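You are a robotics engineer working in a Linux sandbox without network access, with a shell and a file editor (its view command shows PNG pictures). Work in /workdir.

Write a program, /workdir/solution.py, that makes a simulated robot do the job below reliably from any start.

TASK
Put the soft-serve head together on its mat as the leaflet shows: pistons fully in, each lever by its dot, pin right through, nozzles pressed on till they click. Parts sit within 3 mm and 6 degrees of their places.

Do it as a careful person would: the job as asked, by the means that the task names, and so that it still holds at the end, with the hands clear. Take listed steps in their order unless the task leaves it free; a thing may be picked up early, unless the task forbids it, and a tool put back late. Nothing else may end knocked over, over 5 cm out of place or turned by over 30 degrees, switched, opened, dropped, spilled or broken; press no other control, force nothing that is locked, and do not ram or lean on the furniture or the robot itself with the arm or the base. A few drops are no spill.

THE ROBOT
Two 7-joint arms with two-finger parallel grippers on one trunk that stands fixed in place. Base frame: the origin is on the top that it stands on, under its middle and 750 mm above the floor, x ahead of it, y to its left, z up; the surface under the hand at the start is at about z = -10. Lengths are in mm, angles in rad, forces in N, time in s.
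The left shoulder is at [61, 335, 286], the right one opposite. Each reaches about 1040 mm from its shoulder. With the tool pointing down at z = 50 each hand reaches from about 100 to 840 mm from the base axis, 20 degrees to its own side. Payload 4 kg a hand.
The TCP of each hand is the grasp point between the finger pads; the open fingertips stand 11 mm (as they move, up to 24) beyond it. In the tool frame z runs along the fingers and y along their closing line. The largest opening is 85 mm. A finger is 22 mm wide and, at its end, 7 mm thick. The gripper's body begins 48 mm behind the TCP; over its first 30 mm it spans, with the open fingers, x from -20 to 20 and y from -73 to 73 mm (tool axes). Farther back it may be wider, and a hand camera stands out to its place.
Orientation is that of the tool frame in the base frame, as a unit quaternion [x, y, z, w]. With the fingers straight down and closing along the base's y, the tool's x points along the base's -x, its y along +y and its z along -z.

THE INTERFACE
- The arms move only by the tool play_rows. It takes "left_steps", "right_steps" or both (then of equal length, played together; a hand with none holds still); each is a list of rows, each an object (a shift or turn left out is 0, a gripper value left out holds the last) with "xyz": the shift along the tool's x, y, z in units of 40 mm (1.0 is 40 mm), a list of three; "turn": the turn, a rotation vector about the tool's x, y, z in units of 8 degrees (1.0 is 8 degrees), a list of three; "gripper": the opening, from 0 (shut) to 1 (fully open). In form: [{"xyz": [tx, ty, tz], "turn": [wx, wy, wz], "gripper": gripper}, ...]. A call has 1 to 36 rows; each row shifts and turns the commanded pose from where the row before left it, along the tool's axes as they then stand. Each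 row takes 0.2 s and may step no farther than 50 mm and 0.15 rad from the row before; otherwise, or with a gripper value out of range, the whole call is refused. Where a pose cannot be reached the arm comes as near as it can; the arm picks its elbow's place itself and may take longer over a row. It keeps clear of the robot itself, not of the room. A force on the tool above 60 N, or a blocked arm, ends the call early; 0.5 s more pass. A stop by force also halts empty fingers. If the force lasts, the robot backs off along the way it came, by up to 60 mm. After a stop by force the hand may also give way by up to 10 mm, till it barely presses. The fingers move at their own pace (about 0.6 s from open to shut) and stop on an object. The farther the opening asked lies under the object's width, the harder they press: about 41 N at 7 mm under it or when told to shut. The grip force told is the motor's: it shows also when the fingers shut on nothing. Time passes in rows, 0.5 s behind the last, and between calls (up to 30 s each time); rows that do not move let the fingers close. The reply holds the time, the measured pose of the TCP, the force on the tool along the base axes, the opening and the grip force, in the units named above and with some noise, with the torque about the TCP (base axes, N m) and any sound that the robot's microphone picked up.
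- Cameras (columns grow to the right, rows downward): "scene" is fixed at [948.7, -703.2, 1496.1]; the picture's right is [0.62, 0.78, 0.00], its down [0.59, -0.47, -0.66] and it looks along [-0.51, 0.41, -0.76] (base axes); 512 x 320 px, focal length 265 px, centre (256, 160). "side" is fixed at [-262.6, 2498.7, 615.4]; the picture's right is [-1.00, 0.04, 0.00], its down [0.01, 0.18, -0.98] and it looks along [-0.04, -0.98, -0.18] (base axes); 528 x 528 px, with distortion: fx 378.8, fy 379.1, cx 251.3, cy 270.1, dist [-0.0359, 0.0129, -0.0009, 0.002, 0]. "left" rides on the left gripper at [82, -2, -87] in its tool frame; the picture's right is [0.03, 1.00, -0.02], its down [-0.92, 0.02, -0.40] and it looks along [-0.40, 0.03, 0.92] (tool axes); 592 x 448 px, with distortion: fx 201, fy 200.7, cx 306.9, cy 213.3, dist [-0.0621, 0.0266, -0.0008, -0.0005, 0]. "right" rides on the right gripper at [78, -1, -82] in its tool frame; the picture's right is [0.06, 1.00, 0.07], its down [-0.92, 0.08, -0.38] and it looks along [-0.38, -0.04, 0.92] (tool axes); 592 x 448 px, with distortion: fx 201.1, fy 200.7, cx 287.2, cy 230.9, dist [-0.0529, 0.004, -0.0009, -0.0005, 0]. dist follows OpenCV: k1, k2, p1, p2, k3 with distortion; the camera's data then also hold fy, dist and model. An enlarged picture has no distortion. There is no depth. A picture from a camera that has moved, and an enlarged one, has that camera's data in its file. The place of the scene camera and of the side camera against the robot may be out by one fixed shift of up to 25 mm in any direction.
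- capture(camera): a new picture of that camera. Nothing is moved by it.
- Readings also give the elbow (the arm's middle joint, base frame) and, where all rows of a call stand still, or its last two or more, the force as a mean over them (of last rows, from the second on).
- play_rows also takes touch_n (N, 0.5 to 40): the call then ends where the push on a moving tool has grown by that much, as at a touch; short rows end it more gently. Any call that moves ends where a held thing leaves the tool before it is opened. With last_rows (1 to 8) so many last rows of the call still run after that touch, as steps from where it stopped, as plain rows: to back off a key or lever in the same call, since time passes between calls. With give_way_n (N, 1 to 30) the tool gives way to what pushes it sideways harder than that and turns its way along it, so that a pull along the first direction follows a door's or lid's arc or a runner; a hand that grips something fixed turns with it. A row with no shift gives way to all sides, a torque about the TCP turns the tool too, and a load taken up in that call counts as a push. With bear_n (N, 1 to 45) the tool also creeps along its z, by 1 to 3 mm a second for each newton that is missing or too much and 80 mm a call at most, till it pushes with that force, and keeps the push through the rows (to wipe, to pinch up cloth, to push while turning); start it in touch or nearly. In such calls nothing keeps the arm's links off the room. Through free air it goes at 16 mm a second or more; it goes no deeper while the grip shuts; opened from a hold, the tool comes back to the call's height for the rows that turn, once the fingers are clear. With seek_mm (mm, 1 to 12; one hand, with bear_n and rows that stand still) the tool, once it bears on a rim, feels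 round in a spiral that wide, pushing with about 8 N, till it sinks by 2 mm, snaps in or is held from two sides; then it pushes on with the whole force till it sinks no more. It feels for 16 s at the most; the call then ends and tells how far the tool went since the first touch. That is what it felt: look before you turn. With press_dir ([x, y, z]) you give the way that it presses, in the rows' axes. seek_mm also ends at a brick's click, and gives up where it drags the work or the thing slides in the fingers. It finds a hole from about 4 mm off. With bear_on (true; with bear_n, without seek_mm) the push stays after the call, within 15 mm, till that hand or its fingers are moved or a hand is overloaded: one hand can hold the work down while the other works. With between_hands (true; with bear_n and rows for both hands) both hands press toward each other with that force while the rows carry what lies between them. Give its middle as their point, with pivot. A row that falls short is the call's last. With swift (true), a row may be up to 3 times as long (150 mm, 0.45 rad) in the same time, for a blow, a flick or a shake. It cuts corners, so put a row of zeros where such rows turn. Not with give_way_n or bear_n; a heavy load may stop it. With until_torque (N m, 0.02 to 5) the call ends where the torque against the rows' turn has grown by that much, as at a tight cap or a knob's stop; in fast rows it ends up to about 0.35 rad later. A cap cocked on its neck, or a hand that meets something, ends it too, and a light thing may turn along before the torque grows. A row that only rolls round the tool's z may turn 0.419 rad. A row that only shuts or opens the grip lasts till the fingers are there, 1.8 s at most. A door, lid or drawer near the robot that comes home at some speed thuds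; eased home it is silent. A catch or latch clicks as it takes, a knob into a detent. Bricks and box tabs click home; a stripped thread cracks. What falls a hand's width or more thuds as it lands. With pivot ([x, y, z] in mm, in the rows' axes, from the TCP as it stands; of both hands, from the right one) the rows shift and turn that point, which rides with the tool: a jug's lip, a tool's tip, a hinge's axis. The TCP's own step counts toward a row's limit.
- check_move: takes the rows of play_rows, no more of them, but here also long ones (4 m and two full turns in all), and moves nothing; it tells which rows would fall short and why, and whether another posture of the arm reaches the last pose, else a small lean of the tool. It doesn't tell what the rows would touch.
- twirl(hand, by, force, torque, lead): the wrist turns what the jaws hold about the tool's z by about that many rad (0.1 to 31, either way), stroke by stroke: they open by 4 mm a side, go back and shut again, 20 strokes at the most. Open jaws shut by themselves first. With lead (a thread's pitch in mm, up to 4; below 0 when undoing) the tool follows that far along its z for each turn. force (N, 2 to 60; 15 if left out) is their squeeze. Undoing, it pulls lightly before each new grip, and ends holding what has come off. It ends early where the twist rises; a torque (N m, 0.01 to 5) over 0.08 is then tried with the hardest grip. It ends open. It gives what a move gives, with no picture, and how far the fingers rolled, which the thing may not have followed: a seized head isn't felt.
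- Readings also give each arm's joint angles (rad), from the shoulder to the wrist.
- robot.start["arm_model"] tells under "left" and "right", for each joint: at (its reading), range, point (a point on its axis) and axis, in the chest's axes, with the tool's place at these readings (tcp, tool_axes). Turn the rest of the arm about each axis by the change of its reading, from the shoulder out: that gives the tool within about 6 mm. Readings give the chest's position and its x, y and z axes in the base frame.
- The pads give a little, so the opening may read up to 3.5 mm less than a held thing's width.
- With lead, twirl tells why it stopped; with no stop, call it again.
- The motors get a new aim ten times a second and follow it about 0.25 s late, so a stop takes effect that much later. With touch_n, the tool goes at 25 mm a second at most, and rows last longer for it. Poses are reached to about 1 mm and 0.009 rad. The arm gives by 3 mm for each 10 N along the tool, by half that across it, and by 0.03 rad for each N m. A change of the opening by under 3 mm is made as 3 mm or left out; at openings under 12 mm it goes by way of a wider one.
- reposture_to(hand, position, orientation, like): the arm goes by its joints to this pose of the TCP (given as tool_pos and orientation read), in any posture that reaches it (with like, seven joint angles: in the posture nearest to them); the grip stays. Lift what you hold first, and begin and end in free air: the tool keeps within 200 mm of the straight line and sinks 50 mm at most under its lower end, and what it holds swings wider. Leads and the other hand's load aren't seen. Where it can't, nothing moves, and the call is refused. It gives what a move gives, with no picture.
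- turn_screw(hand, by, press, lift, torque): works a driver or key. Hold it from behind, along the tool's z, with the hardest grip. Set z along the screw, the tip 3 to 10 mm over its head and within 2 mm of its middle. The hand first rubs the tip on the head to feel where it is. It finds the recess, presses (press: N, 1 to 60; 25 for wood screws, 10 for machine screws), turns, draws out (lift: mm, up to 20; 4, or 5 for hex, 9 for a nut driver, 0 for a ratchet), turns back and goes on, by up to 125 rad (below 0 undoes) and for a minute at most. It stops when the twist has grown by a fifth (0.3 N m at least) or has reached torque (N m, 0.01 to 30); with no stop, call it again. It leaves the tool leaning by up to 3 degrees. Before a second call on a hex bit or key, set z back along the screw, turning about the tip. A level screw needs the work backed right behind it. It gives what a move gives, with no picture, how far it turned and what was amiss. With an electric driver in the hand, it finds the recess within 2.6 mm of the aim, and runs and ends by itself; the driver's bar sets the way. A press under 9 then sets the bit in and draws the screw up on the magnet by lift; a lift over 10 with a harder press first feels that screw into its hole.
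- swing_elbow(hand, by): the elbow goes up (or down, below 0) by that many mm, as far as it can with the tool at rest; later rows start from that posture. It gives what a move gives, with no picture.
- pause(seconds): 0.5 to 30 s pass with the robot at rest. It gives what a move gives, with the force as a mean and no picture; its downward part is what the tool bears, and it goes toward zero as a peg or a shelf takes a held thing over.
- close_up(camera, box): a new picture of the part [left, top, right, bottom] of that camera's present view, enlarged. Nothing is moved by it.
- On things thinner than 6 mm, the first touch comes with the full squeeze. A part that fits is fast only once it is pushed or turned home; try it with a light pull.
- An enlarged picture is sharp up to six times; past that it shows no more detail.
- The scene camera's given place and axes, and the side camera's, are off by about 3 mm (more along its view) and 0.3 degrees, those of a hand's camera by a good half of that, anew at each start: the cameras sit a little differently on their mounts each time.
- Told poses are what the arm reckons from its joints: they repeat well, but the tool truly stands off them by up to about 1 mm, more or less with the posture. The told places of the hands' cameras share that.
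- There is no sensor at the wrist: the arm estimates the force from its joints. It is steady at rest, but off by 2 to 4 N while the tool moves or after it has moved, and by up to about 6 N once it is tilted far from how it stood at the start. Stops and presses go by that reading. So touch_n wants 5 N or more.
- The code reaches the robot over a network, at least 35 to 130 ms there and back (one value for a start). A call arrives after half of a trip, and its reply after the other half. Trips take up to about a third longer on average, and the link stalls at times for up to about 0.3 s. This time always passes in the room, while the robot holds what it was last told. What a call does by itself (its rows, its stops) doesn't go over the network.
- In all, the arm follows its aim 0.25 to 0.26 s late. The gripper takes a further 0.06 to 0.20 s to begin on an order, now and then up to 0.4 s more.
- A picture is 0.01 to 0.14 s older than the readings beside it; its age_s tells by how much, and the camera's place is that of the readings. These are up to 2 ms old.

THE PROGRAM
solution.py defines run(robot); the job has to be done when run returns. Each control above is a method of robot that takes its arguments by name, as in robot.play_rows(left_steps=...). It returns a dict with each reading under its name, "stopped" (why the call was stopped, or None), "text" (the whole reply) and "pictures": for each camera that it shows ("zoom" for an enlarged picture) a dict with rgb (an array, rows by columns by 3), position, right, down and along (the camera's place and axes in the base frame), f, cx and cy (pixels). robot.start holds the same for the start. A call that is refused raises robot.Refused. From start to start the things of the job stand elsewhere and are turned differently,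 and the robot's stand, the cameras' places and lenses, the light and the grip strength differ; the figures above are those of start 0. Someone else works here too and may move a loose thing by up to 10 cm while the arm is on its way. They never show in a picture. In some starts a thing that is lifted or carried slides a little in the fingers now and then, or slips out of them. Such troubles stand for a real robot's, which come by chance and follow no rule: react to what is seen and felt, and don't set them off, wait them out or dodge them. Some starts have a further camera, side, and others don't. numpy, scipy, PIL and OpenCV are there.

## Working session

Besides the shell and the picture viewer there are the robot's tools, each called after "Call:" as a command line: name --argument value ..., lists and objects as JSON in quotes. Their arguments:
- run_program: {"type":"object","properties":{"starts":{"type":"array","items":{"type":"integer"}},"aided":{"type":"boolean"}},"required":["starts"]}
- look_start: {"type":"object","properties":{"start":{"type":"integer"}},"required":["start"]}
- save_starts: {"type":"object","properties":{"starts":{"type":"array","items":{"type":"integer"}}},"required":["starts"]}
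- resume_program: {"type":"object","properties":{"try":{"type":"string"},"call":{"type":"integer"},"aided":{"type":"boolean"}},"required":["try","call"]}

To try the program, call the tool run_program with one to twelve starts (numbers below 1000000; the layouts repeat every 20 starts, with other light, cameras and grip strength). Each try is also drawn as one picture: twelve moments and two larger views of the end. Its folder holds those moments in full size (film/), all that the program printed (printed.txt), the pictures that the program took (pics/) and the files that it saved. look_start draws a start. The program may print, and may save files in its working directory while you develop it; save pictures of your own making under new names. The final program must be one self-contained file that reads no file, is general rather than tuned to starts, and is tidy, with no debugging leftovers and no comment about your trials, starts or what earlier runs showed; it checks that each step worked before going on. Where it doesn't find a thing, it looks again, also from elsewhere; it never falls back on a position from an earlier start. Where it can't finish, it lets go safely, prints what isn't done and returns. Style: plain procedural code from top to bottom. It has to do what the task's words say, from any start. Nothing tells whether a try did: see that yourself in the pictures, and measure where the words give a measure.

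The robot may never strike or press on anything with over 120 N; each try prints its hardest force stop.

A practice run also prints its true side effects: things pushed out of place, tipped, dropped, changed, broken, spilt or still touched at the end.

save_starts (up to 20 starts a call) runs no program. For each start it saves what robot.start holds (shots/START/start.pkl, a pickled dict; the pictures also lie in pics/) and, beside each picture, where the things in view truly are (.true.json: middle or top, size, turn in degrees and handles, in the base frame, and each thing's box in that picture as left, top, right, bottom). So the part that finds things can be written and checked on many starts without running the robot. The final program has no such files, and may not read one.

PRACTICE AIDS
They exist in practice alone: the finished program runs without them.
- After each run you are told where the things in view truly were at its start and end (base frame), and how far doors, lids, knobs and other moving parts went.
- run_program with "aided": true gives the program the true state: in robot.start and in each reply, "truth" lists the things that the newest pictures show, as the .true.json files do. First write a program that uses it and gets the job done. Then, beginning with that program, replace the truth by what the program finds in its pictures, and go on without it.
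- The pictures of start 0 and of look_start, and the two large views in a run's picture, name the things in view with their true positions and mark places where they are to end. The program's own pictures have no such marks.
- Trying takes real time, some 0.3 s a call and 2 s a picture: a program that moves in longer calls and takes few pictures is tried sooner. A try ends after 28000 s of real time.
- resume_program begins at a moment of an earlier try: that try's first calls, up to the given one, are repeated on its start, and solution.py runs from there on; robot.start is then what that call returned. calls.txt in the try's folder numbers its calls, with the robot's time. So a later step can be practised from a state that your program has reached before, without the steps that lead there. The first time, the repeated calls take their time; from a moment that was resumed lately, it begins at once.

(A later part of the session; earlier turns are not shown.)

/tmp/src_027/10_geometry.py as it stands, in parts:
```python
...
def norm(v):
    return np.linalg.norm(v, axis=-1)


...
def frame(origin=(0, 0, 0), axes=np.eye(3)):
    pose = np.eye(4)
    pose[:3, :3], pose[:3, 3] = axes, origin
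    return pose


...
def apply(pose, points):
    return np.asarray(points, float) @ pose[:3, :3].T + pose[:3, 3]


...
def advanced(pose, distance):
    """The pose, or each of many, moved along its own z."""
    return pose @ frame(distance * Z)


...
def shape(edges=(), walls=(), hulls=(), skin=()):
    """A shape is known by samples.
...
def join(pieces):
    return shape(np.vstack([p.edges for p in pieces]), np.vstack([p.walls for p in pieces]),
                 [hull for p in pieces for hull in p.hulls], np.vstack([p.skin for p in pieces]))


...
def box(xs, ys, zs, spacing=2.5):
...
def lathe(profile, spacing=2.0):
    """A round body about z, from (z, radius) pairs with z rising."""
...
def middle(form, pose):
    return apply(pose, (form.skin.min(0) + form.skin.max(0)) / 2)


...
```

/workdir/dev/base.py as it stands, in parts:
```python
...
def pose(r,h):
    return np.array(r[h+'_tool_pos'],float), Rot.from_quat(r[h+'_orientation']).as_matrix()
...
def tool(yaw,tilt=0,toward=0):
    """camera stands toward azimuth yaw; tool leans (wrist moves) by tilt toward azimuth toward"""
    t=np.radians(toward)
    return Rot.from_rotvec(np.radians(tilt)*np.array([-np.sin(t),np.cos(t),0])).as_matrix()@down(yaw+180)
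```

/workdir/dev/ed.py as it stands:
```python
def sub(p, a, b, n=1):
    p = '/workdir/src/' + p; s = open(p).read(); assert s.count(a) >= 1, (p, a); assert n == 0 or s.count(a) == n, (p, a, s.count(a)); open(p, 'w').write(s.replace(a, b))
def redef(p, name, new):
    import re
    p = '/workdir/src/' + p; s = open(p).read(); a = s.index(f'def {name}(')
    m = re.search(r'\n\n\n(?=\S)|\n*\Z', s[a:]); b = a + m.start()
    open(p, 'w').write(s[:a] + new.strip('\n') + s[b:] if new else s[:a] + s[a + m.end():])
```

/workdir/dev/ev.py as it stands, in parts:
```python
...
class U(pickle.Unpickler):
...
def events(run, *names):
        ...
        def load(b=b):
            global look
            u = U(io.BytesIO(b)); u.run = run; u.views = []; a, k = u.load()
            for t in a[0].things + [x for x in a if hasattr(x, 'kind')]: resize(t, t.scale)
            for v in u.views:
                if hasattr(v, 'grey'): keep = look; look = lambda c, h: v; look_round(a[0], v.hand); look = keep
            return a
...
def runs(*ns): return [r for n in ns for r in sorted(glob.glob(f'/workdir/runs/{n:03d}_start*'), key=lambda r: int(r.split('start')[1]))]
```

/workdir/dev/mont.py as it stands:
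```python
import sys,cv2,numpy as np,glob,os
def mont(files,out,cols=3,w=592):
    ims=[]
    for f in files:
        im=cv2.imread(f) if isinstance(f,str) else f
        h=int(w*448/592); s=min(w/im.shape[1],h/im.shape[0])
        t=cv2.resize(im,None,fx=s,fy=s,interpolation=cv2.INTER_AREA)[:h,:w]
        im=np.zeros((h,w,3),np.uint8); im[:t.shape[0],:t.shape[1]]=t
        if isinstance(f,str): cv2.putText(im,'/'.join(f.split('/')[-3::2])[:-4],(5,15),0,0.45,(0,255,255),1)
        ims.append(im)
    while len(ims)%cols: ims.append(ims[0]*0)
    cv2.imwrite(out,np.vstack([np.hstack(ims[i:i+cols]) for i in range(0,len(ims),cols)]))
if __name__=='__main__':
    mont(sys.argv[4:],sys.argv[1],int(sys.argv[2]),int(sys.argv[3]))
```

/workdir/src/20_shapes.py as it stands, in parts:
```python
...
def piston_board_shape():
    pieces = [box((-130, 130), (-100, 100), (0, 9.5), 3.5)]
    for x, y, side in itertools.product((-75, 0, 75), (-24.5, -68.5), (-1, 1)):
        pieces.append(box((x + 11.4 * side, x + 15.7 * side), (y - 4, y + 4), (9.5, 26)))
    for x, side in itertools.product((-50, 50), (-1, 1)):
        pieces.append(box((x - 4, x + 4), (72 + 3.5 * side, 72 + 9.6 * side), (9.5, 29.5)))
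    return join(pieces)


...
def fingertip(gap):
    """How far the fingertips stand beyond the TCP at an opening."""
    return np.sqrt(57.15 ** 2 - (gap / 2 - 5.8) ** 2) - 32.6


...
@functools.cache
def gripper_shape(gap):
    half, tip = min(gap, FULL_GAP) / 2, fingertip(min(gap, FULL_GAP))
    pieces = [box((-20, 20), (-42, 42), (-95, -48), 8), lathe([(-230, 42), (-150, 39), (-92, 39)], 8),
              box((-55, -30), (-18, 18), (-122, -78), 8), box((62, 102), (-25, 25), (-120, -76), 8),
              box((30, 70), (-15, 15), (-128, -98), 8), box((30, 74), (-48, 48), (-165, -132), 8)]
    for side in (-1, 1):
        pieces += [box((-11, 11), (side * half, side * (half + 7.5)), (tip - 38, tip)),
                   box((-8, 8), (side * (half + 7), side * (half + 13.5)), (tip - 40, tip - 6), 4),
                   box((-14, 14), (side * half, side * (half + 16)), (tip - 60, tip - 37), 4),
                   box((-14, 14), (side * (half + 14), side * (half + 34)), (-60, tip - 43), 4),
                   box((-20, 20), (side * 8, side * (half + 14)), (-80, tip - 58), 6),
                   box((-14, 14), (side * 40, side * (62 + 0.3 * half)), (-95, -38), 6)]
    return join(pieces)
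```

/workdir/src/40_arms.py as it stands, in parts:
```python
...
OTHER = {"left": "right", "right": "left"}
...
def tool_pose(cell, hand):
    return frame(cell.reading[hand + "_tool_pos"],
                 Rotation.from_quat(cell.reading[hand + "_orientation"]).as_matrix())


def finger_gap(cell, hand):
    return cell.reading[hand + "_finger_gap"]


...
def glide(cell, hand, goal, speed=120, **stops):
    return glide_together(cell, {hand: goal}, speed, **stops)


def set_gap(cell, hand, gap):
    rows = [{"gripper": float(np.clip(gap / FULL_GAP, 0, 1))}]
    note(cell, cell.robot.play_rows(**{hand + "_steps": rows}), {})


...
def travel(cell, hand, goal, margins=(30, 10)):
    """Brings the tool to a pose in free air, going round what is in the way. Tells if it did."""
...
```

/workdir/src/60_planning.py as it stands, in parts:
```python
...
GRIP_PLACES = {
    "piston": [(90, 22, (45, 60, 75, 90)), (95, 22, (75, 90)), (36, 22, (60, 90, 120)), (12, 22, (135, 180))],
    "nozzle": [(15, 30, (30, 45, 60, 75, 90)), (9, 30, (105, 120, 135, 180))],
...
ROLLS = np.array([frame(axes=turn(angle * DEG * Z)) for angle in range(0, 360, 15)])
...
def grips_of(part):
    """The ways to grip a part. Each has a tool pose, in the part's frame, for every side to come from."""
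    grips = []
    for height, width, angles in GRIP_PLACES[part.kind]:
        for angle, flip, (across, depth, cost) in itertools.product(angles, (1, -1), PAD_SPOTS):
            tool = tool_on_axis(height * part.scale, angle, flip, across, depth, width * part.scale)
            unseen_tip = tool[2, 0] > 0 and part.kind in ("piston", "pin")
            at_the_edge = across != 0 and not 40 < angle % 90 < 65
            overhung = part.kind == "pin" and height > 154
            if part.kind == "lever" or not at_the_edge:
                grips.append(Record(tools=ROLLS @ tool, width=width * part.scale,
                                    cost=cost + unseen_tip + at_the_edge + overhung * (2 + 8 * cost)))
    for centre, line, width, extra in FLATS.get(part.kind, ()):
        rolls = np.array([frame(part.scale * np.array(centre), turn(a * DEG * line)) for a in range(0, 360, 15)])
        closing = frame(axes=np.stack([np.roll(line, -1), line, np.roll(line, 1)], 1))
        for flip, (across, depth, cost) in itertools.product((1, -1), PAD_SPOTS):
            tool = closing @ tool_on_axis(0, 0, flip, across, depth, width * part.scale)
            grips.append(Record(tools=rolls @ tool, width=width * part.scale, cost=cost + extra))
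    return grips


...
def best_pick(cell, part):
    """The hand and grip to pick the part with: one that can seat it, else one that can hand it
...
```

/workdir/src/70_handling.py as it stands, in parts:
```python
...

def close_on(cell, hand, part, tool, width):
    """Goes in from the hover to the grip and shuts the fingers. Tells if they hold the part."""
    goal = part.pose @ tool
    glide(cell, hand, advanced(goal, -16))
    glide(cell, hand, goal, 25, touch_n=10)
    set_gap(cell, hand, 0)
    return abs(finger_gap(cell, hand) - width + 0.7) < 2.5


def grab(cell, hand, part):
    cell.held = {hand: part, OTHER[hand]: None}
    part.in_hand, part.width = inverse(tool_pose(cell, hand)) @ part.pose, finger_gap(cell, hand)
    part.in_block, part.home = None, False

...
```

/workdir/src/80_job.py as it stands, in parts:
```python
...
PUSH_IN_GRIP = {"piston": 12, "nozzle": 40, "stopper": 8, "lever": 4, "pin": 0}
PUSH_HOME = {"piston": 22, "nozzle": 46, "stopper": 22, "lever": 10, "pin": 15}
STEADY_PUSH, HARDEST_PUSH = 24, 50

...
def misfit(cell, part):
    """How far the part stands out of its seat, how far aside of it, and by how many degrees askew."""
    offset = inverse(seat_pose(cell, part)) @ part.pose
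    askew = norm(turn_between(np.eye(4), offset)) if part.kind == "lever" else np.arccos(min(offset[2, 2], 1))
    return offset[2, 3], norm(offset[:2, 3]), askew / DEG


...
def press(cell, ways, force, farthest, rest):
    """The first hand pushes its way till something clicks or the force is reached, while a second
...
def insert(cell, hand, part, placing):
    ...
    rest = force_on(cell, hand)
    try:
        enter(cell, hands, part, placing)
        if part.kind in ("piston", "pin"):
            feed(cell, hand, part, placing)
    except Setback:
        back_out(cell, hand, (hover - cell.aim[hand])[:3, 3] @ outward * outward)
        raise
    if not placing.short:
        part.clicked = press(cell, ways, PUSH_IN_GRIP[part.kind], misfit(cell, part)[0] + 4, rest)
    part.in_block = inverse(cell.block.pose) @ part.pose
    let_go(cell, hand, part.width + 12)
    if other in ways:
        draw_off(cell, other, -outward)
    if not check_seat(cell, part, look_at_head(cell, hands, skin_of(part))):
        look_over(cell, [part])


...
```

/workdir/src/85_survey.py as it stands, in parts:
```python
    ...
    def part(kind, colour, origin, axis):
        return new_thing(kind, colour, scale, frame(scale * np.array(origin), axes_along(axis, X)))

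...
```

```bash
cd /workdir && sed -n "340,368p" runs/033_start180/log.txt | cut -c1-250 | sed 's/  */ /g'
```

```text
 754.6 #386 c160 . follow nozzle True 0.69 [386] 1 moved [-0.84 -0.33 -0.24] 0.4deg err[-0.53 -1.75 -1.27] 
 754.6 #386 c160 . insert right nozzle {rolls=[<[0. 0. 0.] z[0. 0. 1.] x[0. 1. 0.]>] short=0.00} 
 764.3 #388 c160 . . follow block True 0.75 [388] 1 moved [ 0.19 -0.93 0.01] 0.0deg err[-0.24 -1.21 -0.36] 
 764.3 #388 c160 . . follow nozzle True 0.60 [388] 1 moved [-0.85 -0.31 -0.2 ] 1.2deg err[ 0.02 -0.77 -0.79] 
 764.3 #388 c160 . . brace left nozzle [<[589.1 133.3 59.5] z[ 0. -0. -1.] x[ 0.74 -0.67 0. ]> <[573.1 147.8 34.5] z[ 0. -0. -1.] x[ 0.74 -0.67 0. ]> <[573.1 148. 84.5] z[ 0. -0. -1.] x[ 0.74 -0.67 0. ]>] 39.50 
 764.3 #388 c160 . . . best_push left <[490.7 222.4 19.2] z[-0.74 0.67 -0. ] x[-0. 0. 1.]> -> <[480.1 232. 41.7] z[ 0.1 -0.09 -0.99] x[-0.74 0.66 -0.14]>
 773.5 #391 c161 . . . follow block True 0.69 [391] 1 moved [0.4 0.66 0.13] 0.0deg err[ 0.17 -0.54 -0.24] 
 776.2 #393 c161 . . enter [right] nozzle {rolls=[<[0. 0. 0.] z[0. 0. 1.] x[0. 1. 0.]>] short=0.00} 
 776.2 #393 c161 . . . aim [right] nozzle {rolls=[<[0. 0. 0.] z[0. 0. 1.] x[0. 1. 0.]>] short=0.00} 
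 776.2 #394 c161 . . . . follow block True 0.74 [394] 1 moved [-0.39 -0.66 0.01] 0.0deg err[-0.22 -1.2 -0.35] 
 776.2 #394 c161 . . . . follow nozzle True 0.58 [394] 1 moved [-0.17 0.01 -0.27] 0.1deg err[-0.15 -0.76 -1.06] seat[-0.6 24.75 20.48] tilt[1.57 0.01]
 777.9 #396 c161 . . . . follow block True 0.59 [396] 1 moved [-0.04 -0.1 0. ] 0.2deg err[-0.27 -1.3 -0.36] 
 777.9 #396 c161 . . . . follow nozzle True 0.60 [396] 1 moved [-0.9 -0.5 -0.37] 0.8deg err[-0.87 -0.84 -0.75] seat[-0.25 0.11 15.59] tilt[-0.62 -0.14]
 780.8 #398 c161 . . . glide right 14 8.5 True off [ 0.32 -3.57 -0.92] rot [-0.33 -0.31 -0.36] F [ 4.69 -5.47 -2.9 ] oth [-0.29 2.85 0.9 ] seat[ 0.5 -1.01 3.65] tilt[-0.36 0.33]
 780.8 #398 c161 . . press {'right': array([-0.74, 0.67, -0. ]), 'left': array([ 0.74, -0.67, 0. ])} 40 7.65 [ 0.5 0.3 -1. ] 
 781.6 #399 c161 . . . glide right 160 True off [-0.67 -9.78 -0.72] rot [-0.66 -0.06 -0.36] F [ 0.74 -9.59 -1. ] oth [ 1.19 14.31 1.9 ] seat[-0.57 -0.89 5.47] tilt[-0.37 0.66]
 782.5 #400 c161 . . . glide right 160 True off [ -2.19 -15.09 -0.79] rot [-1.33 0.22 -0.62] F [ -0.05 -14.09 -0.9 ] oth [ 1.9 15.91 -0.3 ] seat[-0.38 -1.39 3.82] tilt[-0.62 1.07]
 783.4 #401 c161 . . . glide right 160 True off [ -2.06 -21.1 -0.76] rot [-1.52 0.4 -0.73] F [ -1.46 -19.96 -2. ] oth [ 3.08 22.65 -1.8 ] seat[ 2.02 -1.19 2.47] tilt[-0.51 0.67]
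 784.2 #402 c161 . . . glide right 160 True off [ -1.75 -26.68 -0.98] rot [-1.88 0.19 -0.85] F [ -1.26 -25.99 0.5 ] oth [ 1.98 27.58 -1.5 ] seat[ 2.12 -1.42 1.3 ] tilt[-0.51 0.76]
 785.1 #403 c161 . . . glide right 160 True off [ -1.46 -31.49 -0.83] rot [-2.08 -0.01 -1.07] F [ -0.13 -30.36 -2.3 ] oth [ 2.13 32.32 -3.1 ] seat[ 1.84 -0.98 -0.89] tilt[-0.62 0.61]
 785.1 #404 c161 . . . . TEXT play_rows stopped in row 1 (right hand): the arm was blocked (hand on something outside); the commanded pose is now the measured one
 786.4 #404 c161 . . . glide right 160 False off [ -1.36 -42.56 -0.63] rot [-3.96 0.27 -0.4 ] F [ 1.41 -1.56 -1.7 ] oth [ 0.12 2.4 -0.6 ] seat[ 1.15 -1.28 2.2 ] tilt[0.25 2.26]
 787.3 #405 c161 . . . glide right 50 True off [ 0.07 -1.29 -0.82] rot [-0.05 -0.07 0.1 ] F [ 1.67 -0.65 -3.1 ] oth [0.05 2.48 0.4 ] seat[ 0.07 -0.84 2.86] tilt[0.1 0.05]
 787.3 #405 c161 . . press -> False
 787.3 #405 c161 . . let_go right 39.50 
 792.0 #410 c161 . . follow block True 0.72 [410] 1 moved [ 3.45 -2.12 -0.16] 0.5deg err[ 0.19 -0.42 -0.52] 
 792.0 #410 c161 . . follow nozzle False 0.29 [410] 1 moved [ 2.2 -1.84 -0.83] 90.1deg err[-1.6 1.49 -0.81] seat[ 0.07 -0.84 2.86] tilt[0.1 0.05]
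 792.0 #410 c161 . . follow nozzle True 0.44 [410] 7 moved [-0.52 -0.05 -0.37] 0.5deg err[ 0.16 -0.72 -0.35] seat[-0.38 -0.26 5.64] tilt[-0.05 -0.54]
 792.0 #410 c161 . press_home nozzle 
```

```bash
cd /workdir && sed -n "300,340p" runs/033_start180/log.txt | cut -c1-220 | sed 's/  */ /g' | grep -v "glide right 160"; grep -n "follow block" runs/033_start180/log.txt | awk '{ for(i=1;i<=NF;i++) if ($i ~ /deg$/ && $i+0 > 2) print }' | cut -c1-200
```

```text
 665.4 #351 c149 . . . . LOSE the nozzle slipped out of the fingers
 665.4 #351 c149 withdraw 
 665.4 #352 c149 . . TEXT play_rows stopped in row 5 (right hand): the held thing left the tool; the commanded pose is now the measured one
 667.6 #352 c149 . glide left 60 False off [ 0.41 0.53 -0.14] rot [-0.11 -0. -0.07] F [1. 0.02 0.8 ] oth [ 1.14 2.26 -0.1 ] [ 540.8 -123.8 83.6]
 669.2 #353 c149 fit_part nozzle 
 669.2 #353 c149 . look_over list6 
 689.1 #360 c150 . . follow block False 0.09 [359] 1 moved [ 0. 0. -0.07] 0.0deg err[ 6.29 -13.94 -0.43] 
 689.1 #360 c150 . . follow block False 0.10 [359] 9 moved [ 0. 0. -0.07] 0.0deg err[ 6.29 -13.94 -0.43] 
 689.1 #360 c154 . . follow block True 0.71 [359] 435 moved [17.92 37.96 0.35] 18.1deg err[-0.3 -0.31 -0.01] 
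 689.1 #360 c154 . . follow piston True 0.62 [359, 360] 1 moved [-0.34 0.35 -0.02] 0.0deg err[-0.49 0.71 0.5 ] seat[0.04 0.02 0.49] tilt[0. 0.]
 689.1 #360 c154 . . follow piston False 0.62 [359, 360] 8 moved [ 5.24 -4.67 -0.02] 0.0deg err[-0.49 0.71 0.5 ] seat[0.04 0.02 0.49] tilt[0. 0.]
 689.1 #360 c155 . . follow piston False 0.21 [359, 360] 34 moved [ 28.64 -25.75 -0.02] 0.0deg err[-0.49 0.71 0.5 ] seat[0.04 0.02 0.49] tilt[0. 0.]
 689.1 #360 c155 . . follow piston True 0.64 [359, 360] 1 moved [-0.2 0.23 -0.04] 0.0deg err[0.08 0.72 0.49] seat[0.04 0.04 0.31] tilt[0. 0.]
 689.1 #360 c155 . . follow piston False 0.64 [359, 360] 8 moved [ 5.37 -4.79 -0.04] 0.0deg err[0.08 0.72 0.49] seat[0.04 0.04 0.31] tilt[0. 0.]
 689.1 #360 c155 . . follow piston False 0.24 [359, 360] 34 moved [ 28.77 -25.87 -0.04] 0.0deg err[0.08 0.72 0.49] seat[0.04 0.04 0.31] tilt[0. 0.]
 689.1 #360 c155 . . follow piston True 0.64 [359, 360] 1 moved [-1.75 1.44 -0.04] 0.0deg err[-0.02 0.05 0.48] seat[-0.1 0.04 2.27] tilt[-0. 0.]
 689.1 #360 c155 . . follow piston False 0.64 [359, 360] 8 moved [ 3.82 -3.58 -0.04] 0.0deg err[-0.02 0.05 0.48] seat[-0.1 0.04 2.27] tilt[-0. 0.]
 689.1 #360 c155 . . follow piston False 0.35 [359, 360] 34 moved [ 27.22 -24.66 -0.04] 0.0deg err[-0.02 0.05 0.48] seat[-0.1 0.04 2.27] tilt[-0. 0.]
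 689.1 #360 c155 . . follow nozzle False 0.07 [359, 360]
 689.1 #360 c156 . . follow nozzle False 0.08 [359, 360]
 704.9 #364 c156 . . follow block True 0.70 [363] 1 moved [ 0.16 -0. -0.05] 0.1deg err[-0.13 -0.31 -0.41] 
 704.9 #364 c156 . . follow nozzle False 0.04 [363, 364]
 704.9 #364 c156 . . follow nozzle False 0.06 [363, 364]
 714.0 #368 c157 . . follow block True 0.71 [367] 1 moved [-0.29 0.03 0.29] 0.1deg err[-0.42 -0.28 -0.07] 
 714.0 #368 c157 . . follow nozzle False 0.08 [367, 368]
 714.0 #368 c157 . . follow nozzle False 0.10 [367, 368]
 714.0 #368 c157 . find_again nozzle 
 723.2 #369 c157 . . stand_aside left -> True
 726.9 #370 c157 . . stand_aside right -> True
 726.9 #370 c157 . . search [nozzle] [582.4 126.5 24.47] 
 734.7 #376 c160 . . . recognise nozzle 61% [373, 376] <[633.3 63.2 5.4] z[-0.55 0.83 0.02] x[ 0.03 -0.01 1. ]> err[0.21 0.42 0.61]
 734.7 #376 c160 . pick_up nozzle 
 734.7 #376 c160 . . best_pick nozzle -> {hand=right tool=<[14.9 0. 14.4] z[-1. 0. -0.] x[-0. 0. 1.]> width=28.83 opening=44.83}
 740.9 #377 c160 . . stand_aside left -> True
 747.9 #380 c160 . . follow nozzle True 0.65 [380] 9 moved [-0.19 -2.41 -1.84] 1.1deg err[ 0.02 -1.99 -1.23] 
 751.6 #383 c160 . . . glide right 25 10 True off [-0.25 -0.46 -0.38] rot [-0.1 -0.13 0.01] F [-0.51 -0.33 -0.1 ] oth [ 0.31 0.55 -0.3 ] [ 473. -415.8 18.3]
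 753.2 #384 c160 . . close_on right nozzle -> True
 753.2 #384 c160 . . grab right 27.5
 754.6 #385 c160 . pick_up -> right
 754.6 #386 c160 . follow nozzle True 0.69 [386] 1 moved [-0.84 -0.33 -0.24] 0.4deg err[-0.53 -1.75 -1.27] 
309: 689.1 #360 c154 . .  follow block True 0.71 [359] 435 moved [17.92 37.96  0.35] 18.1deg err[-0.3  -0.31 -0.01] 
```

```bash
cd /workdir && sed -n "278,300p" runs/033_start180/log.txt | cut -c1-260 | sed 's/  */ /g'
```

```text
 639.9 #330 c147 . . follow nozzle True 0.58 [330] 9 moved [-0.98 -1.5 -0.98] 0.7deg err[-1.48 -1.04 -0.66] 
 643.7 #333 c147 . . . glide right 25 10 True off [-0.3 -0.42 -0.55] rot [ 0.2 -0.22 -0.18] F [ 1.96 2.53 -0.4 ] oth [ 1.47 -0.7 0. ] [ 592.1 -375.4 39. ]
 645.4 #334 c147 . . close_on right nozzle -> True
 645.4 #334 c147 . . grab right 26.5
 646.9 #335 c147 . pick_up -> right
 646.9 #336 c147 . follow nozzle True 0.64 [336] 1 moved [ 1.39 0.87 -1.61] 0.3deg err[-0.86 -0.68 -0.28] 
 646.9 #336 c147 . insert right nozzle {rolls=[<[0. 0. 0.] z[0. 0. 1.] x[0.26 0.97 0. ]>] short=0.00} 
 648.9 #338 c147 . . follow block True 0.85 [338] 1 moved [-0.36 -1.43 0.02] 0.0deg err[-0.66 -0.98 -0.34] 
 648.9 #338 c147 . . follow nozzle True 0.59 [338] 1 moved [ 0.35 -0.12 -0.54] 0.1deg err[-0.51 -1.1 -0.36] seat[ 1.36 24.47 20.81] tilt[ 0.05 -0.13]
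 648.9 #338 c147 . . brace left nozzle [<[594.5 104.5 72.1] z[ 0. 0.01 -1. ] x[-0.59 0.81 0. ]> <[581.8 122. 47.1] z[ 0. 0.01 -1. ] x[-0.59 0.81 0. ]> <[581.7 121.7 97.1] z[ 0. 0.01 -1. ] x[-0.59 0.81 0. ]>] 38.50 
 648.9 #338 c148 . . . best_push left <[516.2 210.1 19.2] z[-0.59 0.81 -0. ] x[-0. 0. 1.]> -> <[505.6 230.8 32.3] z[ 0.16 -0.59 -0.79] x[-0.6 0.58 -0.55]>
 654.4 #341 c148 . . . follow block True 0.70 [341] 1 moved [0.85 1.22 0.55] 0.0deg err[0.2 0.24 0.19] 
 657.3 #343 c148 . . enter [right] nozzle {rolls=[<[0. 0. 0.] z[0. 0. 1.] x[0.26 0.97 0. ]>] short=0.00} 
 657.3 #343 c148 . . . aim [right] nozzle {rolls=[<[0. 0. 0.] z[0. 0. 1.] x[0.26 0.97 0. ]>] short=0.00} 
 657.3 #344 c148 . . . . follow block True 0.85 [344] 1 moved [-0.99 -1.3 0.02] 0.1deg err[-0.79 -1.06 -0.35] 
 657.3 #344 c148 . . . . follow nozzle True 0.60 [344] 1 moved [-0.03 -0.23 -0.3 ] 0.4deg err[-0.1 -1.38 -0.76] seat[ 1.61 24.12 21.31] tilt[ 0.24 -0.33]
 659.0 #346 c148 . . . . follow block True 0.85 [346] 1 moved [ 0.08 0.12 -0.07] 0.0deg err[-0.71 -0.94 -0.43] 
 659.0 #346 c148 . . . . follow nozzle True 0.45 [346] 1 moved [-0.2 0.11 -0.24] 0.1deg err[-0.7 -1.38 -0.39] seat[ 0.1 -0.42 15.43] tilt[ 0.15 -0.37]
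 659.0 #346 c149 . . . . follow nozzle False 0.42 [346] 833 moved [-5.7 7.96 -5.66] 40.0deg err[-0.7 -1.38 -0.39] seat[ 0.1 -0.42 15.43] tilt[ 0.15 -0.37]
 662.8 #348 c149 . . . glide right 14 8.5 True off [ 0.74 -5.62 -0.11] rot [-0.71 -0.08 -0.16] F [ 0.98 -5.64 0.8 ] oth [0.39 2.93 2.3 ] seat[ 0.82 -0.28 5.98] tilt[-0.16 0.71]
 662.8 #348 c149 . . press {'right': array([-0.59, 0.81, -0. ]), 'left': array([ 0.59, -0.81, 0. ])} 40 9.98 [ 1.9 -0.6 -0.1] 
 663.7 #349 c149 . . . glide right 160 True off [ 0.35 -11.08 0.29] rot [-1.32 0.12 -0.37] F [ 0.44 -10.31 1.2 ] oth [ 1.23 13.8 2.3 ] seat[ 0.38 -0.03 7.85] tilt[-0.37 1.32]
 664.5 #350 c149 . . . glide right 160 True off [ -0.47 -15.85 1.34] rot [-1.56 0.28 -0.69] F [ 0.12 -15.52 1.7 ] oth [ 2.88 17.79 3.6 ] seat[0.24 0.43 5.75] tilt[-0.52 1.07]
```

```bash
cd /workdir && cat dev/slips.py | head -30; python dev/slips.py 2>&1 | tail -45 | cut -c1-210
```

```text
"""where slipped parts went: slips.py run..."""
import sys, re, glob, numpy as np
def nums(s): return np.array([float(x) for x in re.findall(r'-?\d+\.?\d*', s)])
for n in sys.argv[1:]:
  for run in sorted(glob.glob(f'/workdir/runs/{int(n):03d}_start*')):
    try: L = open(run + '/log.txt').read().split('\n')
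    except OSError: continue
    for i, l in enumerate(L):
        if 'slipped out' in l and 'LOSE' in l:
            kind = re.search(r'the (.*) slipped', l)[1]
            t = float(l.split()[0]); g = [float(x.split()[0]) for x in L[:i] if ' grab ' in x]
            how = next((x for x in L[i-3:i][::-1] if 'TEXT' in x), 'TEXT ?').split('TEXT')[1].split()[0]
            s = next((x for x in L[i:] if ' search ' in x), None)
            r = next((x for x in L[i:] if ' recognise ' + kind in x and '<[' in x), None)
            a = nums(re.search(r'\] \[(.*?)\]', s)[1]) if s else None
            b = nums(re.search(r'<\[(.*?)\]', r)[1]) if r else None
            print(run.split('/')[-1], kind, how, f'{t - g[-1]:.0f}s', a.round() if s else a, b.round() if r else b, '' if b is None or a is None else round(np.linalg.norm((a - b)[:2])))
```

```bash
cd /workdir && python dev/slips.py 21 24 27 28 31 32 33 2>&1 | cut -c1-130 | sed 's/  */ /g'
```

```text
021_start100 pink lever reposture_to 7s [539. -43. 224.] [ 500. -153. 2.] 117
021_start101 piston reposture_to 8s [569. 89. 83.] [622. 30. 9.] 79
021_start101 piston play_rows 1s [578. 29. 57.] [619. 90. 10.] 74
021_start101 piston play_rows 1s [608. 169. 74.] [622. 210. 23.] 44
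021_start101 nozzle reposture_to 5s [ 631. -326. 121.] [ 627. -350. 18.] 24
021_start104 stopper reposture_to 7s [561. -31. 80.] [556. -33. 4.] 5
021_start108 stopper reposture_to 3s [505. -69. 102.] [497. -91. 36.] 23
021_start108 stopper reposture_to 4s [491. -96. 103.] [ 480. -143. 11.] 48
024_start124 piston play_rows 1s [710. 359. 70.] [705. 313. 20.] 46
024_start130 brown lever reposture_to 4s [ 574. -405. 150.] [ 565. -424. 14.] 21
024_start130 pin reposture_to 9s [691. 151. 164.] [816. 142. 2.] 125
024_start130 pin reposture_to 12s [775. -46. 186.] [ 780. -155. 3.] 109
024_start130 pin reposture_to 15s [780. -69. 135.] [ 783. -155. -1.] 86
024_start130 pin reposture_to 15s [781. -63. 222.] [ 790. -151. 3.] 88
024_start130 pin play_rows 28s None None 
024_start139 pin reposture_to 12s [700. 118. 158.] [722. 144. 15.] 34
027_start141 piston reposture_to 6s [443. 252. 215.] [470. 288. 19.] 45
027_start141 stopper reposture_to 9s [ 553. -328. 86.] [ 544. -212. 11.] 117
027_start150 piston play_rows 2s [591. 218. 75.] [597. 256. 29.] 38
027_start151 stopper reposture_to 11s [ 642. -212. 125.] [ 601. -187. 3.] 48
028_start164 piston play_rows 1s [711. 359. 68.] [705. 312. 19.] 47
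028_start166 piston reposture_to 6s [614. 211. 112.] [601. 211. 16.] 12
028_start168 piston play_rows 2s [425. 250. 75.] [412. 301. 24.] 53
028_start173 piston reposture_to 7s [601. 178. 99.] [440. 161. 8.] 162
028_start174 piston play_rows 2s [293. 312. 66.] [258. 356. 15.] 56
028_start176 yellow lever reposture_to 5s [533. 2. 143.] [555. -1. 12.] 22
031_start149 piston reposture_to 6s [658. 159. 113.] None 
032_start182 piston play_rows 2s [758. 360. 78.] [749. 299. 28.] 62
032_start183 stopper reposture_to 6s [707. -23. 114.] [814. 82. 3.] 150
032_start188 piston play_rows 24s None None 
032_start198 brown lever reposture_to 15s [ 695. -267. 106.] [ 673. -242. 3.] 34
033_start180 nozzle ? 20s [582. 126. 24.] [633. 63. 5.] 81
033_start183 piston play_rows 1s [705. 425. 72.] [724. 468. 22.] 46
033_start192 piston reposture_to 3s [486. 129. 121.] [492. 109. 24.] 20
033_start192 pin play_rows 1s [578. 228. 72.] [492. 240. 29.] 86
033_start206 piston reposture_to 6s [638. 188. 102.] [648. -15. 52.] 203
033_start209 piston reposture_to 3s [573. 213. 124.] [615. 176. 16.] 56
```

```bash
cd /workdir && cat src/*.py > keep/v033.py && cat > /tmp/e.py <<'EOF'
exec(open('/workdir/dev/ed.py').read())
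sub('20_shapes.py', '''        pieces.append(box((x + 11.4 * side, x + 15.7 * side), (y - 4, y + 4), (9.5, 26)))
''', '''        post, room = (box((x + 11.4 * side, x + 15.7 * side), (y - half, y + half), (9.5, 26)) for half in (4, 5))
        pieces += [post, shape(skin=room.skin)]
''')
sub('20_shapes.py', '''    pieces = [box((-20, 20), (-42, 42), (-95, -48), 8), lathe([(-230, 42), (-150, 39), (-92, 39)], 8),
''', '''    pieces = [box((-20, 20), (-42, 42), (-95, -48), 8), lathe([(-230, 42), (-150, 39), (-92, 39)], 8),
              lathe([(-355, 46), (-260, 46), (-230, 42)], 12),
''')
sub('20_shapes.py', '''def gripper_shape(gap):
''', '''def gripper_shape(gap):
    """The hand with its wrist and camera, in the tool frame."""
''')
sub('60_planning.py', '(95, 22, (75, 90))', '(98, 22, (75, 90))')
redef('70_handling.py', 'close_on', '''def close_on(cell, hand, part, tool, width):
    """Goes in from the hover to the grip and shuts the fingers. Tells if they hold the part.

    Fingers that were held up on the way shut only once several other tries have failed.
    """
    goal = part.pose @ tool
    glide(cell, hand, advanced(goal, -16))
    glide(cell, hand, goal, 25, touch_n=10)
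    if norm((tool_pose(cell, hand) - goal)[:3, 3]) > 3.5 and part.attempts < 5:
        return False
    set_gap(cell, hand, 0)
    return abs(finger_gap(cell, hand) - width + 0.7) < 2.5
''')
sub('80_job.py', '''    if not placing.short:
        part.clicked = press(cell, ways, PUSH_IN_GRIP[part.kind], misfit(cell, part)[0] + 4, rest)
''', '''    if not placing.short:
        on_pads = middle(part.form, part.in_hand)[2] < fingertip(part.width)
        force = min(PUSH_IN_GRIP[part.kind], HARDEST_PUSH if on_pads else LIGHT_PUSH)
        part.clicked = press(cell, ways, force, misfit(cell, part)[0] + 4, rest)
''')
sub('80_job.py', 'STEADY_PUSH, HARDEST_PUSH = 24, 50', 'LIGHT_PUSH, STEADY_PUSH, HARDEST_PUSH = 12, 24, 50')
EOF
python /tmp/e.py; sed -n '/^def lathe/,/^def [a-z]/p;/^def distance_to/,/^def [a-z]/p' src/10_geometry.py; cat src/30_vision.py
```

```text
def lathe(profile, spacing=2.0):
    """A round body about z, from (z, radius) pairs with z rising."""
    profile = np.array(profile, float)
    closed = np.r_[[[profile[0, 0], 0]], profile, [[profile[-1, 0], 0]]]
    runs = unit(np.diff(closed, axis=0))
    out, sides = spokes(24), spokes(12)
    edges, walls, hulls, skin = [], [], [], [closed[[0, -1], :1] * Z]
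    for (z, radius), below, above in zip(profile, runs, runs[1:]):
        edges.append(np.c_[radius * out + z * Z, np.cross(Z, out),
                           below[0] * out - below[1] * Z, above[0] * out - above[1] * Z])
        skin.append(radius * out + z * Z)
    for (z0, r0), (z1, r1) in zip(profile, profile[1:]):
        if z1 > z0:
            taper = (r1 - r0) / (z1 - z0)
            for z in z0 + (z1 - z0) * fractions(z1 - z0, spacing)[:, 0]:
                walls.append([0, 0, z, 0, 0, 1, r0 + taper * (z - z0), taper])
            for z in z0 + (z1 - z0) * fractions(z1 - z0, 2 * spacing)[:, 0]:
                skin.append((r0 + taper * (z - z0)) * sides + z * Z)
            mantle = np.c_[sides - taper * Z, np.full(12, 0.98 * r0 - taper * z0)]
            hulls.append(np.r_[mantle / np.hypot(1, taper), [[0, 0, -1, -z0], [0, 0, 1, z1]]])
    return shape(np.vstack(edges), walls, hulls, np.vstack(skin))


def middle(form, pose):
def distance_to(form, pose, points):
    """How far points lie outside a shape, at least; below 0 they are inside."""
    heights = apply(inverse(pose), points) @ form.planes[:, :3].T - form.planes[:, 3]
    return np.maximum.reduceat(heights, form.firsts, axis=1).min(1)


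def hides(form, pose, eye, points):
# ---------------------------------------------------------------- pictures

def mounted(told, mount):
    """A camera's true pose, from the told one and its shift and turn on its mount."""
    return told @ frame(mount[:3], turn(mount[3:]))


def as_view(picture, mount=np.zeros(6), screens=()):
    """A picture with its camera's pose. Screens are (shape, pose) pairs that block the view."""
    axes = np.stack([picture["right"], picture["down"], picture["along"]], 1)
    told = frame(picture["position"], axes_along(axes[:, 2], axes[:, 0]))
    lens = np.array([[picture["f"], 0, picture["cx"] - 0.5],
                     [0, picture.get("fy", picture["f"]), picture["cy"] - 0.5], [0, 0, 1]])
    rgb = np.ascontiguousarray(picture["rgb"], np.uint8)
    if picture.get("dist") is not None:
        rgb = cv2.undistort(rgb, lens, np.array(picture["dist"], float))
    tone = cv2.GaussianBlur((rgb.astype(np.float32) / 255) ** 0.8, (0, 0), 0.9)
    slopes = [cv2.Sobel(tone, cv2.CV_32F, *order, scale=0.125) for order in ((1, 0), (0, 1))]
    return Record(rgb=rgb, slopes=slopes, lens=lens, told=told, pose=mounted(told, mount),
                  screens=list(screens))


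def project(view, points):
    local = apply(inverse(view.pose), points)
    return (local / np.maximum(local[..., 2:], 1.0)) @ view.lens[:2].T


def ray(view, pixels):
    pixels = np.asarray(pixels, float)
    flat = (pixels - view.lens[:2, 2]) / np.diag(view.lens)[:2]
    return unit(np.concatenate([flat, np.ones_like(flat[..., :1])], -1)) @ view.pose[:3, :3].T


def on_level(view, pixels, height):
    """Where the rays of pixels meet a level plane."""
    eye, rays = view.pose[:3, 3], ray(view, pixels)
    return eye + rays * (height - eye[2]) / np.minimum(rays[..., 2:], -1e-3)


def in_picture(view, pixels, border=3):
    size = np.array(view.rgb.shape[1::-1])
    return ((pixels > border) & (pixels < size - 1 - border)).all(-1)


def sample(image, pixels):
    pixels = np.asarray(pixels, np.float32)
    return cv2.remap(image, pixels[..., 0], pixels[..., 1], cv2.INTER_LINEAR)


def visible(view, points, screens):
    """Indices of the points that show in the view."""
    keep = np.flatnonzero(in_picture(view, project(view, points)))
    for form, pose in list(screens) + view.screens:
        if len(keep) and form.hulls:
            keep = keep[~hides(form, pose, view.pose[:3, 3], points[keep])]
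    return keep


def match_edges(view, form, pose, reach, screens=()):
    """Looks for the picture's edges within reach of those that the shape would show.

    Gives each edge point with the direction in which it was searched, how far off the
    picture's edge lies, how clear that is, and the size of a pixel there.
    """
    eye = view.pose[:3, 3]
    points, directions, weights = outline(form, pose, eye)
    index = np.flatnonzero(weights > 0)
    index = index[visible(view, points[index], [(form, pose), *screens])]
    if len(index) < 4:
        return None
    points, directions, weights = points[index], directions[index], weights[index]
    sideways = unit(np.cross(directions, points - eye))
    pixels = project(view, points)
    tangent = unit(project(view, points + 0.1 * directions) - pixels)
    normal = tangent[:, ::-1] * [-1, 1]
    pixel_size = 0.1 / dot(project(view, points + 0.1 * sideways) - pixels, normal)
    span = max(2.0, reach / np.median(np.abs(pixel_size)))
    steps = np.arange(-int(span) - 2, int(span) + 3)
    track = pixels[:, None] + steps[:, None] * normal[:, None]
    along_u, along_v = (sample(slope, track) for slope in view.slopes)
    across = norm(along_u * normal[:, None, :1] + along_v * normal[:, None, 1:])
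    askew = norm(along_u * tangent[:, None, :1] + along_v * tangent[:, None, 1:])
    before, here, after = across[:, :-2], across[:, 1:-1], across[:, 2:]
    strength = np.maximum(here - 2 * askew[:, 1:-1] - 0.003, 0) * (here >= before) * (here > after)
    best = (np.sqrt(strength) * np.exp(-0.7 * (steps[1:-1] / span) ** 2)).argmax(1)
    at = np.arange(len(points)), best
    fine = (after[at] - before[at]) / np.maximum(4 * here[at] - 2 * (before[at] + after[at]), 1e-6)
    return Record(index=index, points=points, sideways=sideways, weights=weights,
                  off=(steps[1:-1][best] + np.clip(fine, -0.5, 0.5)) * pixel_size,
                  clarity=strength[at] / (strength[at] + 0.012), pixel=np.abs(pixel_size))


def best_step(matches, slopes, reach, stiffness, rest=0.0):
    """Robust least squares: the change of the unknowns that brings the matched edges together."""
    step = np.zeros(len(stiffness))
    for _ in range(4):
        left, right = np.diag(stiffness), np.multiply(stiffness, rest)
        for m, slope in zip(matches, slopes):
            misses = (m.off - slope @ step) / np.maximum(0.25 * reach, 0.6 * m.pixel)
            weighted = slope.T * m.weights * m.clarity / (0.04 + m.pixel ** 2) / (1 + misses ** 2)
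            left, right = left + weighted @ slope, right + weighted @ m.off
        step = np.linalg.solve(left, right)
    return step


# How firmly a fit is held to its first guess, in shift along and in turn about the shape's own axes.
FREE = (0.3, 0.3, 0.3, 300, 300, 300)
LEVEL = (0.3, 0.3, 0.3, 1e12, 1e12, 300)
CLOSE = (10, 10, 10, 8e3, 8e3, 8e3)
SHIFT_ONLY = (30, 30, 30, 1e12, 1e12, 1e12)
GUIDED = (300, 300, 10, 1e12, 1e12, 1e12)
STANDING = (1, 1, 100, 1e12, 1e12, 300)


def fit_pose(views, form, pose, reaches, screens=(), hold=FREE):
    """Moves the shape till its edges lie on those in the views, looking ever less far for them."""
    total, axes = np.zeros(6), pose[:3, :3]
    for reach in reaches:
        matches = [m for view in views if (m := match_edges(view, form, pose, reach, screens))]
        centre = middle(form, pose)
        slopes = [np.c_[m.sideways @ axes, np.cross(m.points - centre, m.sideways) @ axes] for m in matches]
        step = best_step(matches, slopes, reach, hold, -total)
        pose, total = shifted(turned(pose, axes @ step[3:], centre), axes @ step[:3]), total + step
    return pose


# Scores of ever better sightings. SURE is what it takes to count a part as seen.
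FAINT, SURE, FAIR, CLEAR, SHARP = 0.22, 0.3, 0.38, 0.42, 0.52


def count_edges(views, form, pose, reach=0.7, screens=()):
    """How much of the shape's edges the views confirm, and how much they should show."""
    counts = np.zeros(2)
    for view in views:
        if m := match_edges(view, form, pose, reach, screens):
            near = np.exp(-0.5 * (m.off / np.maximum(0.7 * reach, m.pixel)) ** 2)
            counts += (m.weights * m.clarity * near).sum(), m.weights.sum()
    return counts


def edge_score(views, form, pose, reach=0.7, screens=()):
    """The share of the shape's edges that the views confirm."""
    found, wanted = count_edges(views, form, pose, reach, screens)
    return found / (wanted + 5)
```

```bash
cd /workdir && cat src/*.py | diff keep/v033.py - | grep -c '^[<>]'; cat > /tmp/x.py <<'EOF'
exec(open('/workdir/dev/ev.py').read())
for run in runs(*map(int, sys.argv[1:])):
    ev = events(run, 'best_pick')
    if not ev: continue
    out = []
    for e in ev[:2]:
        cell, part = e.load()
        if part.kind != 'piston': continue
        p = best_pick(cell, part)
        if p is None: out.append('NONE'); continue
        tip = apply(p.tool, [(x, 0, fingertip(p.width)) for x in (-11, 11)])
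        out.append(f"{p.hand[0]} open+{p.opening-p.width:.0f} ang{np.degrees(np.arccos(-p.tool[2,2])):.0f} edge{tip[:,2].min()/part.scale:.1f} dir{np.sign(part.pose[1,2]):.0f}")
    print(run[-12:], ' | '.join(out), flush=True)
EOF
(timeout 550 python /tmp/x.py 27 28 > /tmp/a.txt 2>&1 & timeout 550 python /tmp/x.py 32 33 > /tmp/b.txt 2>&1; wait); cat /tmp/a.txt /tmp/b.txt
```

```text
20
027_start140 l open+16 ang90 edge78.5 dir1 | l open+16 ang90 edge86.5 dir-1
027_start141 l open+16 ang90 edge86.1 dir-1 | l open+16 ang60 edge70.8 dir-1
027_start145 l open+16 ang90 edge87.0 dir1 | l open+16 ang90 edge87.0 dir-1
027_start146 l open+16 ang75 edge85.8 dir-1 | l open+16 ang75 edge85.8 dir-1
027_start147 l open+16 ang90 edge87.0 dir1 | l open+16 ang90 edge87.0 dir1
027_start148 l open+16 ang90 edge86.8 dir-1 | l open+16 ang90 edge86.8 dir-1
027_start149 l open+16 ang90 edge87.4 dir-1 | l open+16 ang90 edge87.4 dir-1
027_start150 l open+16 ang90 edge79.1 dir1 | l open+16 ang90 edge87.1 dir-1
027_start151 l open+9 ang90 edge86.6 dir-1 | l open+9 ang90 edge86.6 dir-1
027_start152 l open+16 ang90 edge87.3 dir1 | l open+16 ang90 edge87.3 dir1
027_start155 l open+16 ang90 edge86.8 dir-1 | l open+16 ang90 edge86.8 dir-1
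027_start158 l open+16 ang90 edge87.6 dir-1 | l open+16 ang90 edge87.6 dir-1
028_start161 l open+9 ang90 edge86.2 dir-1 | l open+9 ang90 edge86.2 dir-1
028_start162 l open+16 ang90 edge87.8 dir1 | l open+16 ang90 edge79.8 dir1
028_start163 l open+16 ang90 edge87.2 dir-1 | l open+16 ang90 edge87.2 dir-1
028_start164 l open+16 ang90 edge79.3 dir1 | l open+16 ang90 edge87.3 dir1
028_start166 l open+9 ang90 edge86.2 dir-1 | l open+16 ang90 edge78.2 dir1
028_start168 l open+16 ang90 edge86.7 dir-1 | l open+16 ang90 edge86.7 dir-1
028_start170 l open+16 ang90 edge79.0 dir1 | l open+9 ang90 edge87.0 dir-1
028_start173 l open+16 ang90 edge78.3 dir1 | l open+16 ang90 edge86.3 dir-1
028_start174 l open+16 ang75 edge85.7 dir-1 | l open+16 ang75 edge85.7 dir-1
028_start176 l open+16 ang90 edge86.8 dir-1 | l open+16 ang90 edge86.8 dir-1
028_start177 l open+16 ang90 edge86.5 dir-1 | l open+16 ang90 edge86.5 dir-1
028_start179 l open+16 ang90 edge87.2 dir-1 | l open+16 ang90 edge87.2 dir-1
032_start180 l open+16 ang90 edge78.5 dir1 | l open+16 ang90 edge86.5 dir-1
032_start182 l open+16 ang90 edge79.7 dir1 | l open+16 ang90 edge87.7 dir1
032_start183 l open+16 ang90 edge87.3 dir-1 | l open+16 ang90 edge87.3 dir-1
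032_start185 l open+16 ang90 edge87.0 dir-1 | l open+16 ang90 edge79.0 dir1
032_start188 l open+9 ang90 edge86.8 dir-1 | l open+9 ang90 edge86.8 dir-1
032_start189 l open+16 ang90 edge87.4 dir-1 | l open+16 ang90 edge87.4 dir-1
032_start191 l open+16 ang75 edge86.3 dir-1 | l open+16 ang75 edge86.3 dir-1
032_start192 l open+16 ang90 edge79.3 dir1 | l open+16 ang90 edge87.3 dir1
032_start193 l open+16 ang90 edge86.2 dir1 | l open+16 ang90 edge86.2 dir-1
032_start195 l open+16 ang90 edge86.8 dir-1 | l open+16 ang90 edge86.8 dir-1
032_start196 l open+16 ang90 edge86.8 dir-1 | l open+16 ang90 edge86.8 dir-1
032_start198 l open+16 ang90 edge87.7 dir-1 | l open+16 ang90 edge87.7 dir-1
033_start163 l open+16 ang90 edge87.2 dir-1 | l open+16 ang75 edge87.3 dir-1
033_start180 l open+16 ang90 edge78.6 dir1 | l open+16 ang90 edge86.6 dir-1
033_start182 l open+16 ang90 edge87.7 dir1 | l open+16 ang90 edge79.7 dir1
033_start183 l open+16 ang90 edge87.3 dir-1 | l open+16 ang90 edge87.3 dir-1
033_start192 l open+16 ang90 edge79.3 dir1 | l open+16 ang90 edge79.3 dir1
033_start201 l open+16 ang90 edge86.1 dir-1 | l open+16 ang90 edge86.1 dir-1
033_start204 l open+16 ang90 edge79.3 dir1 | l open+16 ang90 edge87.3 dir-1
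033_start205 l open+16 ang90 edge79.0 dir1 | l open+16 ang90 edge87.0 dir-1
033_start206 l open+16 ang90 edge86.2 dir-1 | l open+16 ang90 edge86.2 dir-1
033_start208 l open+16 ang90 edge86.7 dir-1 | l open+16 ang90 edge86.7 dir-1
033_start209 l open+16 ang90 edge87.4 dir-1 | l open+16 ang90 edge87.4 dir-1
033_start210 l open+16 ang90 edge79.0 dir1 | l open+16 ang90 edge87.0 dir-1
```

```bash
cd /workdir && cat > /tmp/e.py <<'EOF'
exec(open('/workdir/dev/ed.py').read())
sub('60_planning.py', '''            overhung = part.kind == "pin" and height > 154
            if part.kind == "lever" or not at_the_edge:
                grips.append(Record(tools=ROLLS @ tool, width=width * part.scale,
                                    cost=cost + unseen_tip + at_the_edge + overhung * (2 + 8 * cost)))
''', '''            overhang = {"piston": 0.25 * (height > 94), "pin": (2 + 8 * cost) * (height > 154)}.get(part.kind, 0)
            if part.kind == "lever" or not at_the_edge:
                grips.append(Record(tools=ROLLS @ tool, width=width * part.scale,
                                    cost=cost + unseen_tip + at_the_edge + overhang))
''')
EOF
python /tmp/e.py; cat > /tmp/x.py <<'EOF'
exec(open('/workdir/dev/ev.py').read())
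old = {}; exec(open('/workdir/keep/v033.py').read(), old)
oldg = old['gripper_shape']; newg = gripper_shape
swing_to = lambda c, h, q: WAY.append(q) or True
n = ch = 0
for run in runs(33)[int(sys.argv[1])::2][:4]:
    for e in events(run, 'travel'):
        a = e.load(); res = []
        if norm((tool_pose(a[0], OTHER[a[1]]) - a[2])[:3, 3]) > 330: continue
        for gripper_shape in (oldg, newg):
            WAY = []; res.append((travel(*a), len(WAY)))
        n += 1
        if res[0] != res[1]: ch += 1; print(run[-12:], e.n, a[1], res, 'watch' if len(a) > 3 else '', flush=True)
print(n, ch)
EOF
(timeout 560 python /tmp/x.py 0 > /tmp/a.txt 2>&1 & timeout 560 python /tmp/x.py 1 > /tmp/b.txt 2>&1; wait); cat /tmp/a.txt /tmp/b.txt | head -40
```

```text
176 0
033_start201 596 left [(True, 3), (False, 0)] watch
033_start201 605 right [(True, 3), (False, 0)] watch
033_start201 622 left [(True, 1), (True, 2)] watch
188 3
```

```bash
cd /workdir && cat src/*.py dev/trace.py > solution.py && python -c "import solution" && echo ok
```

```text
ok
```

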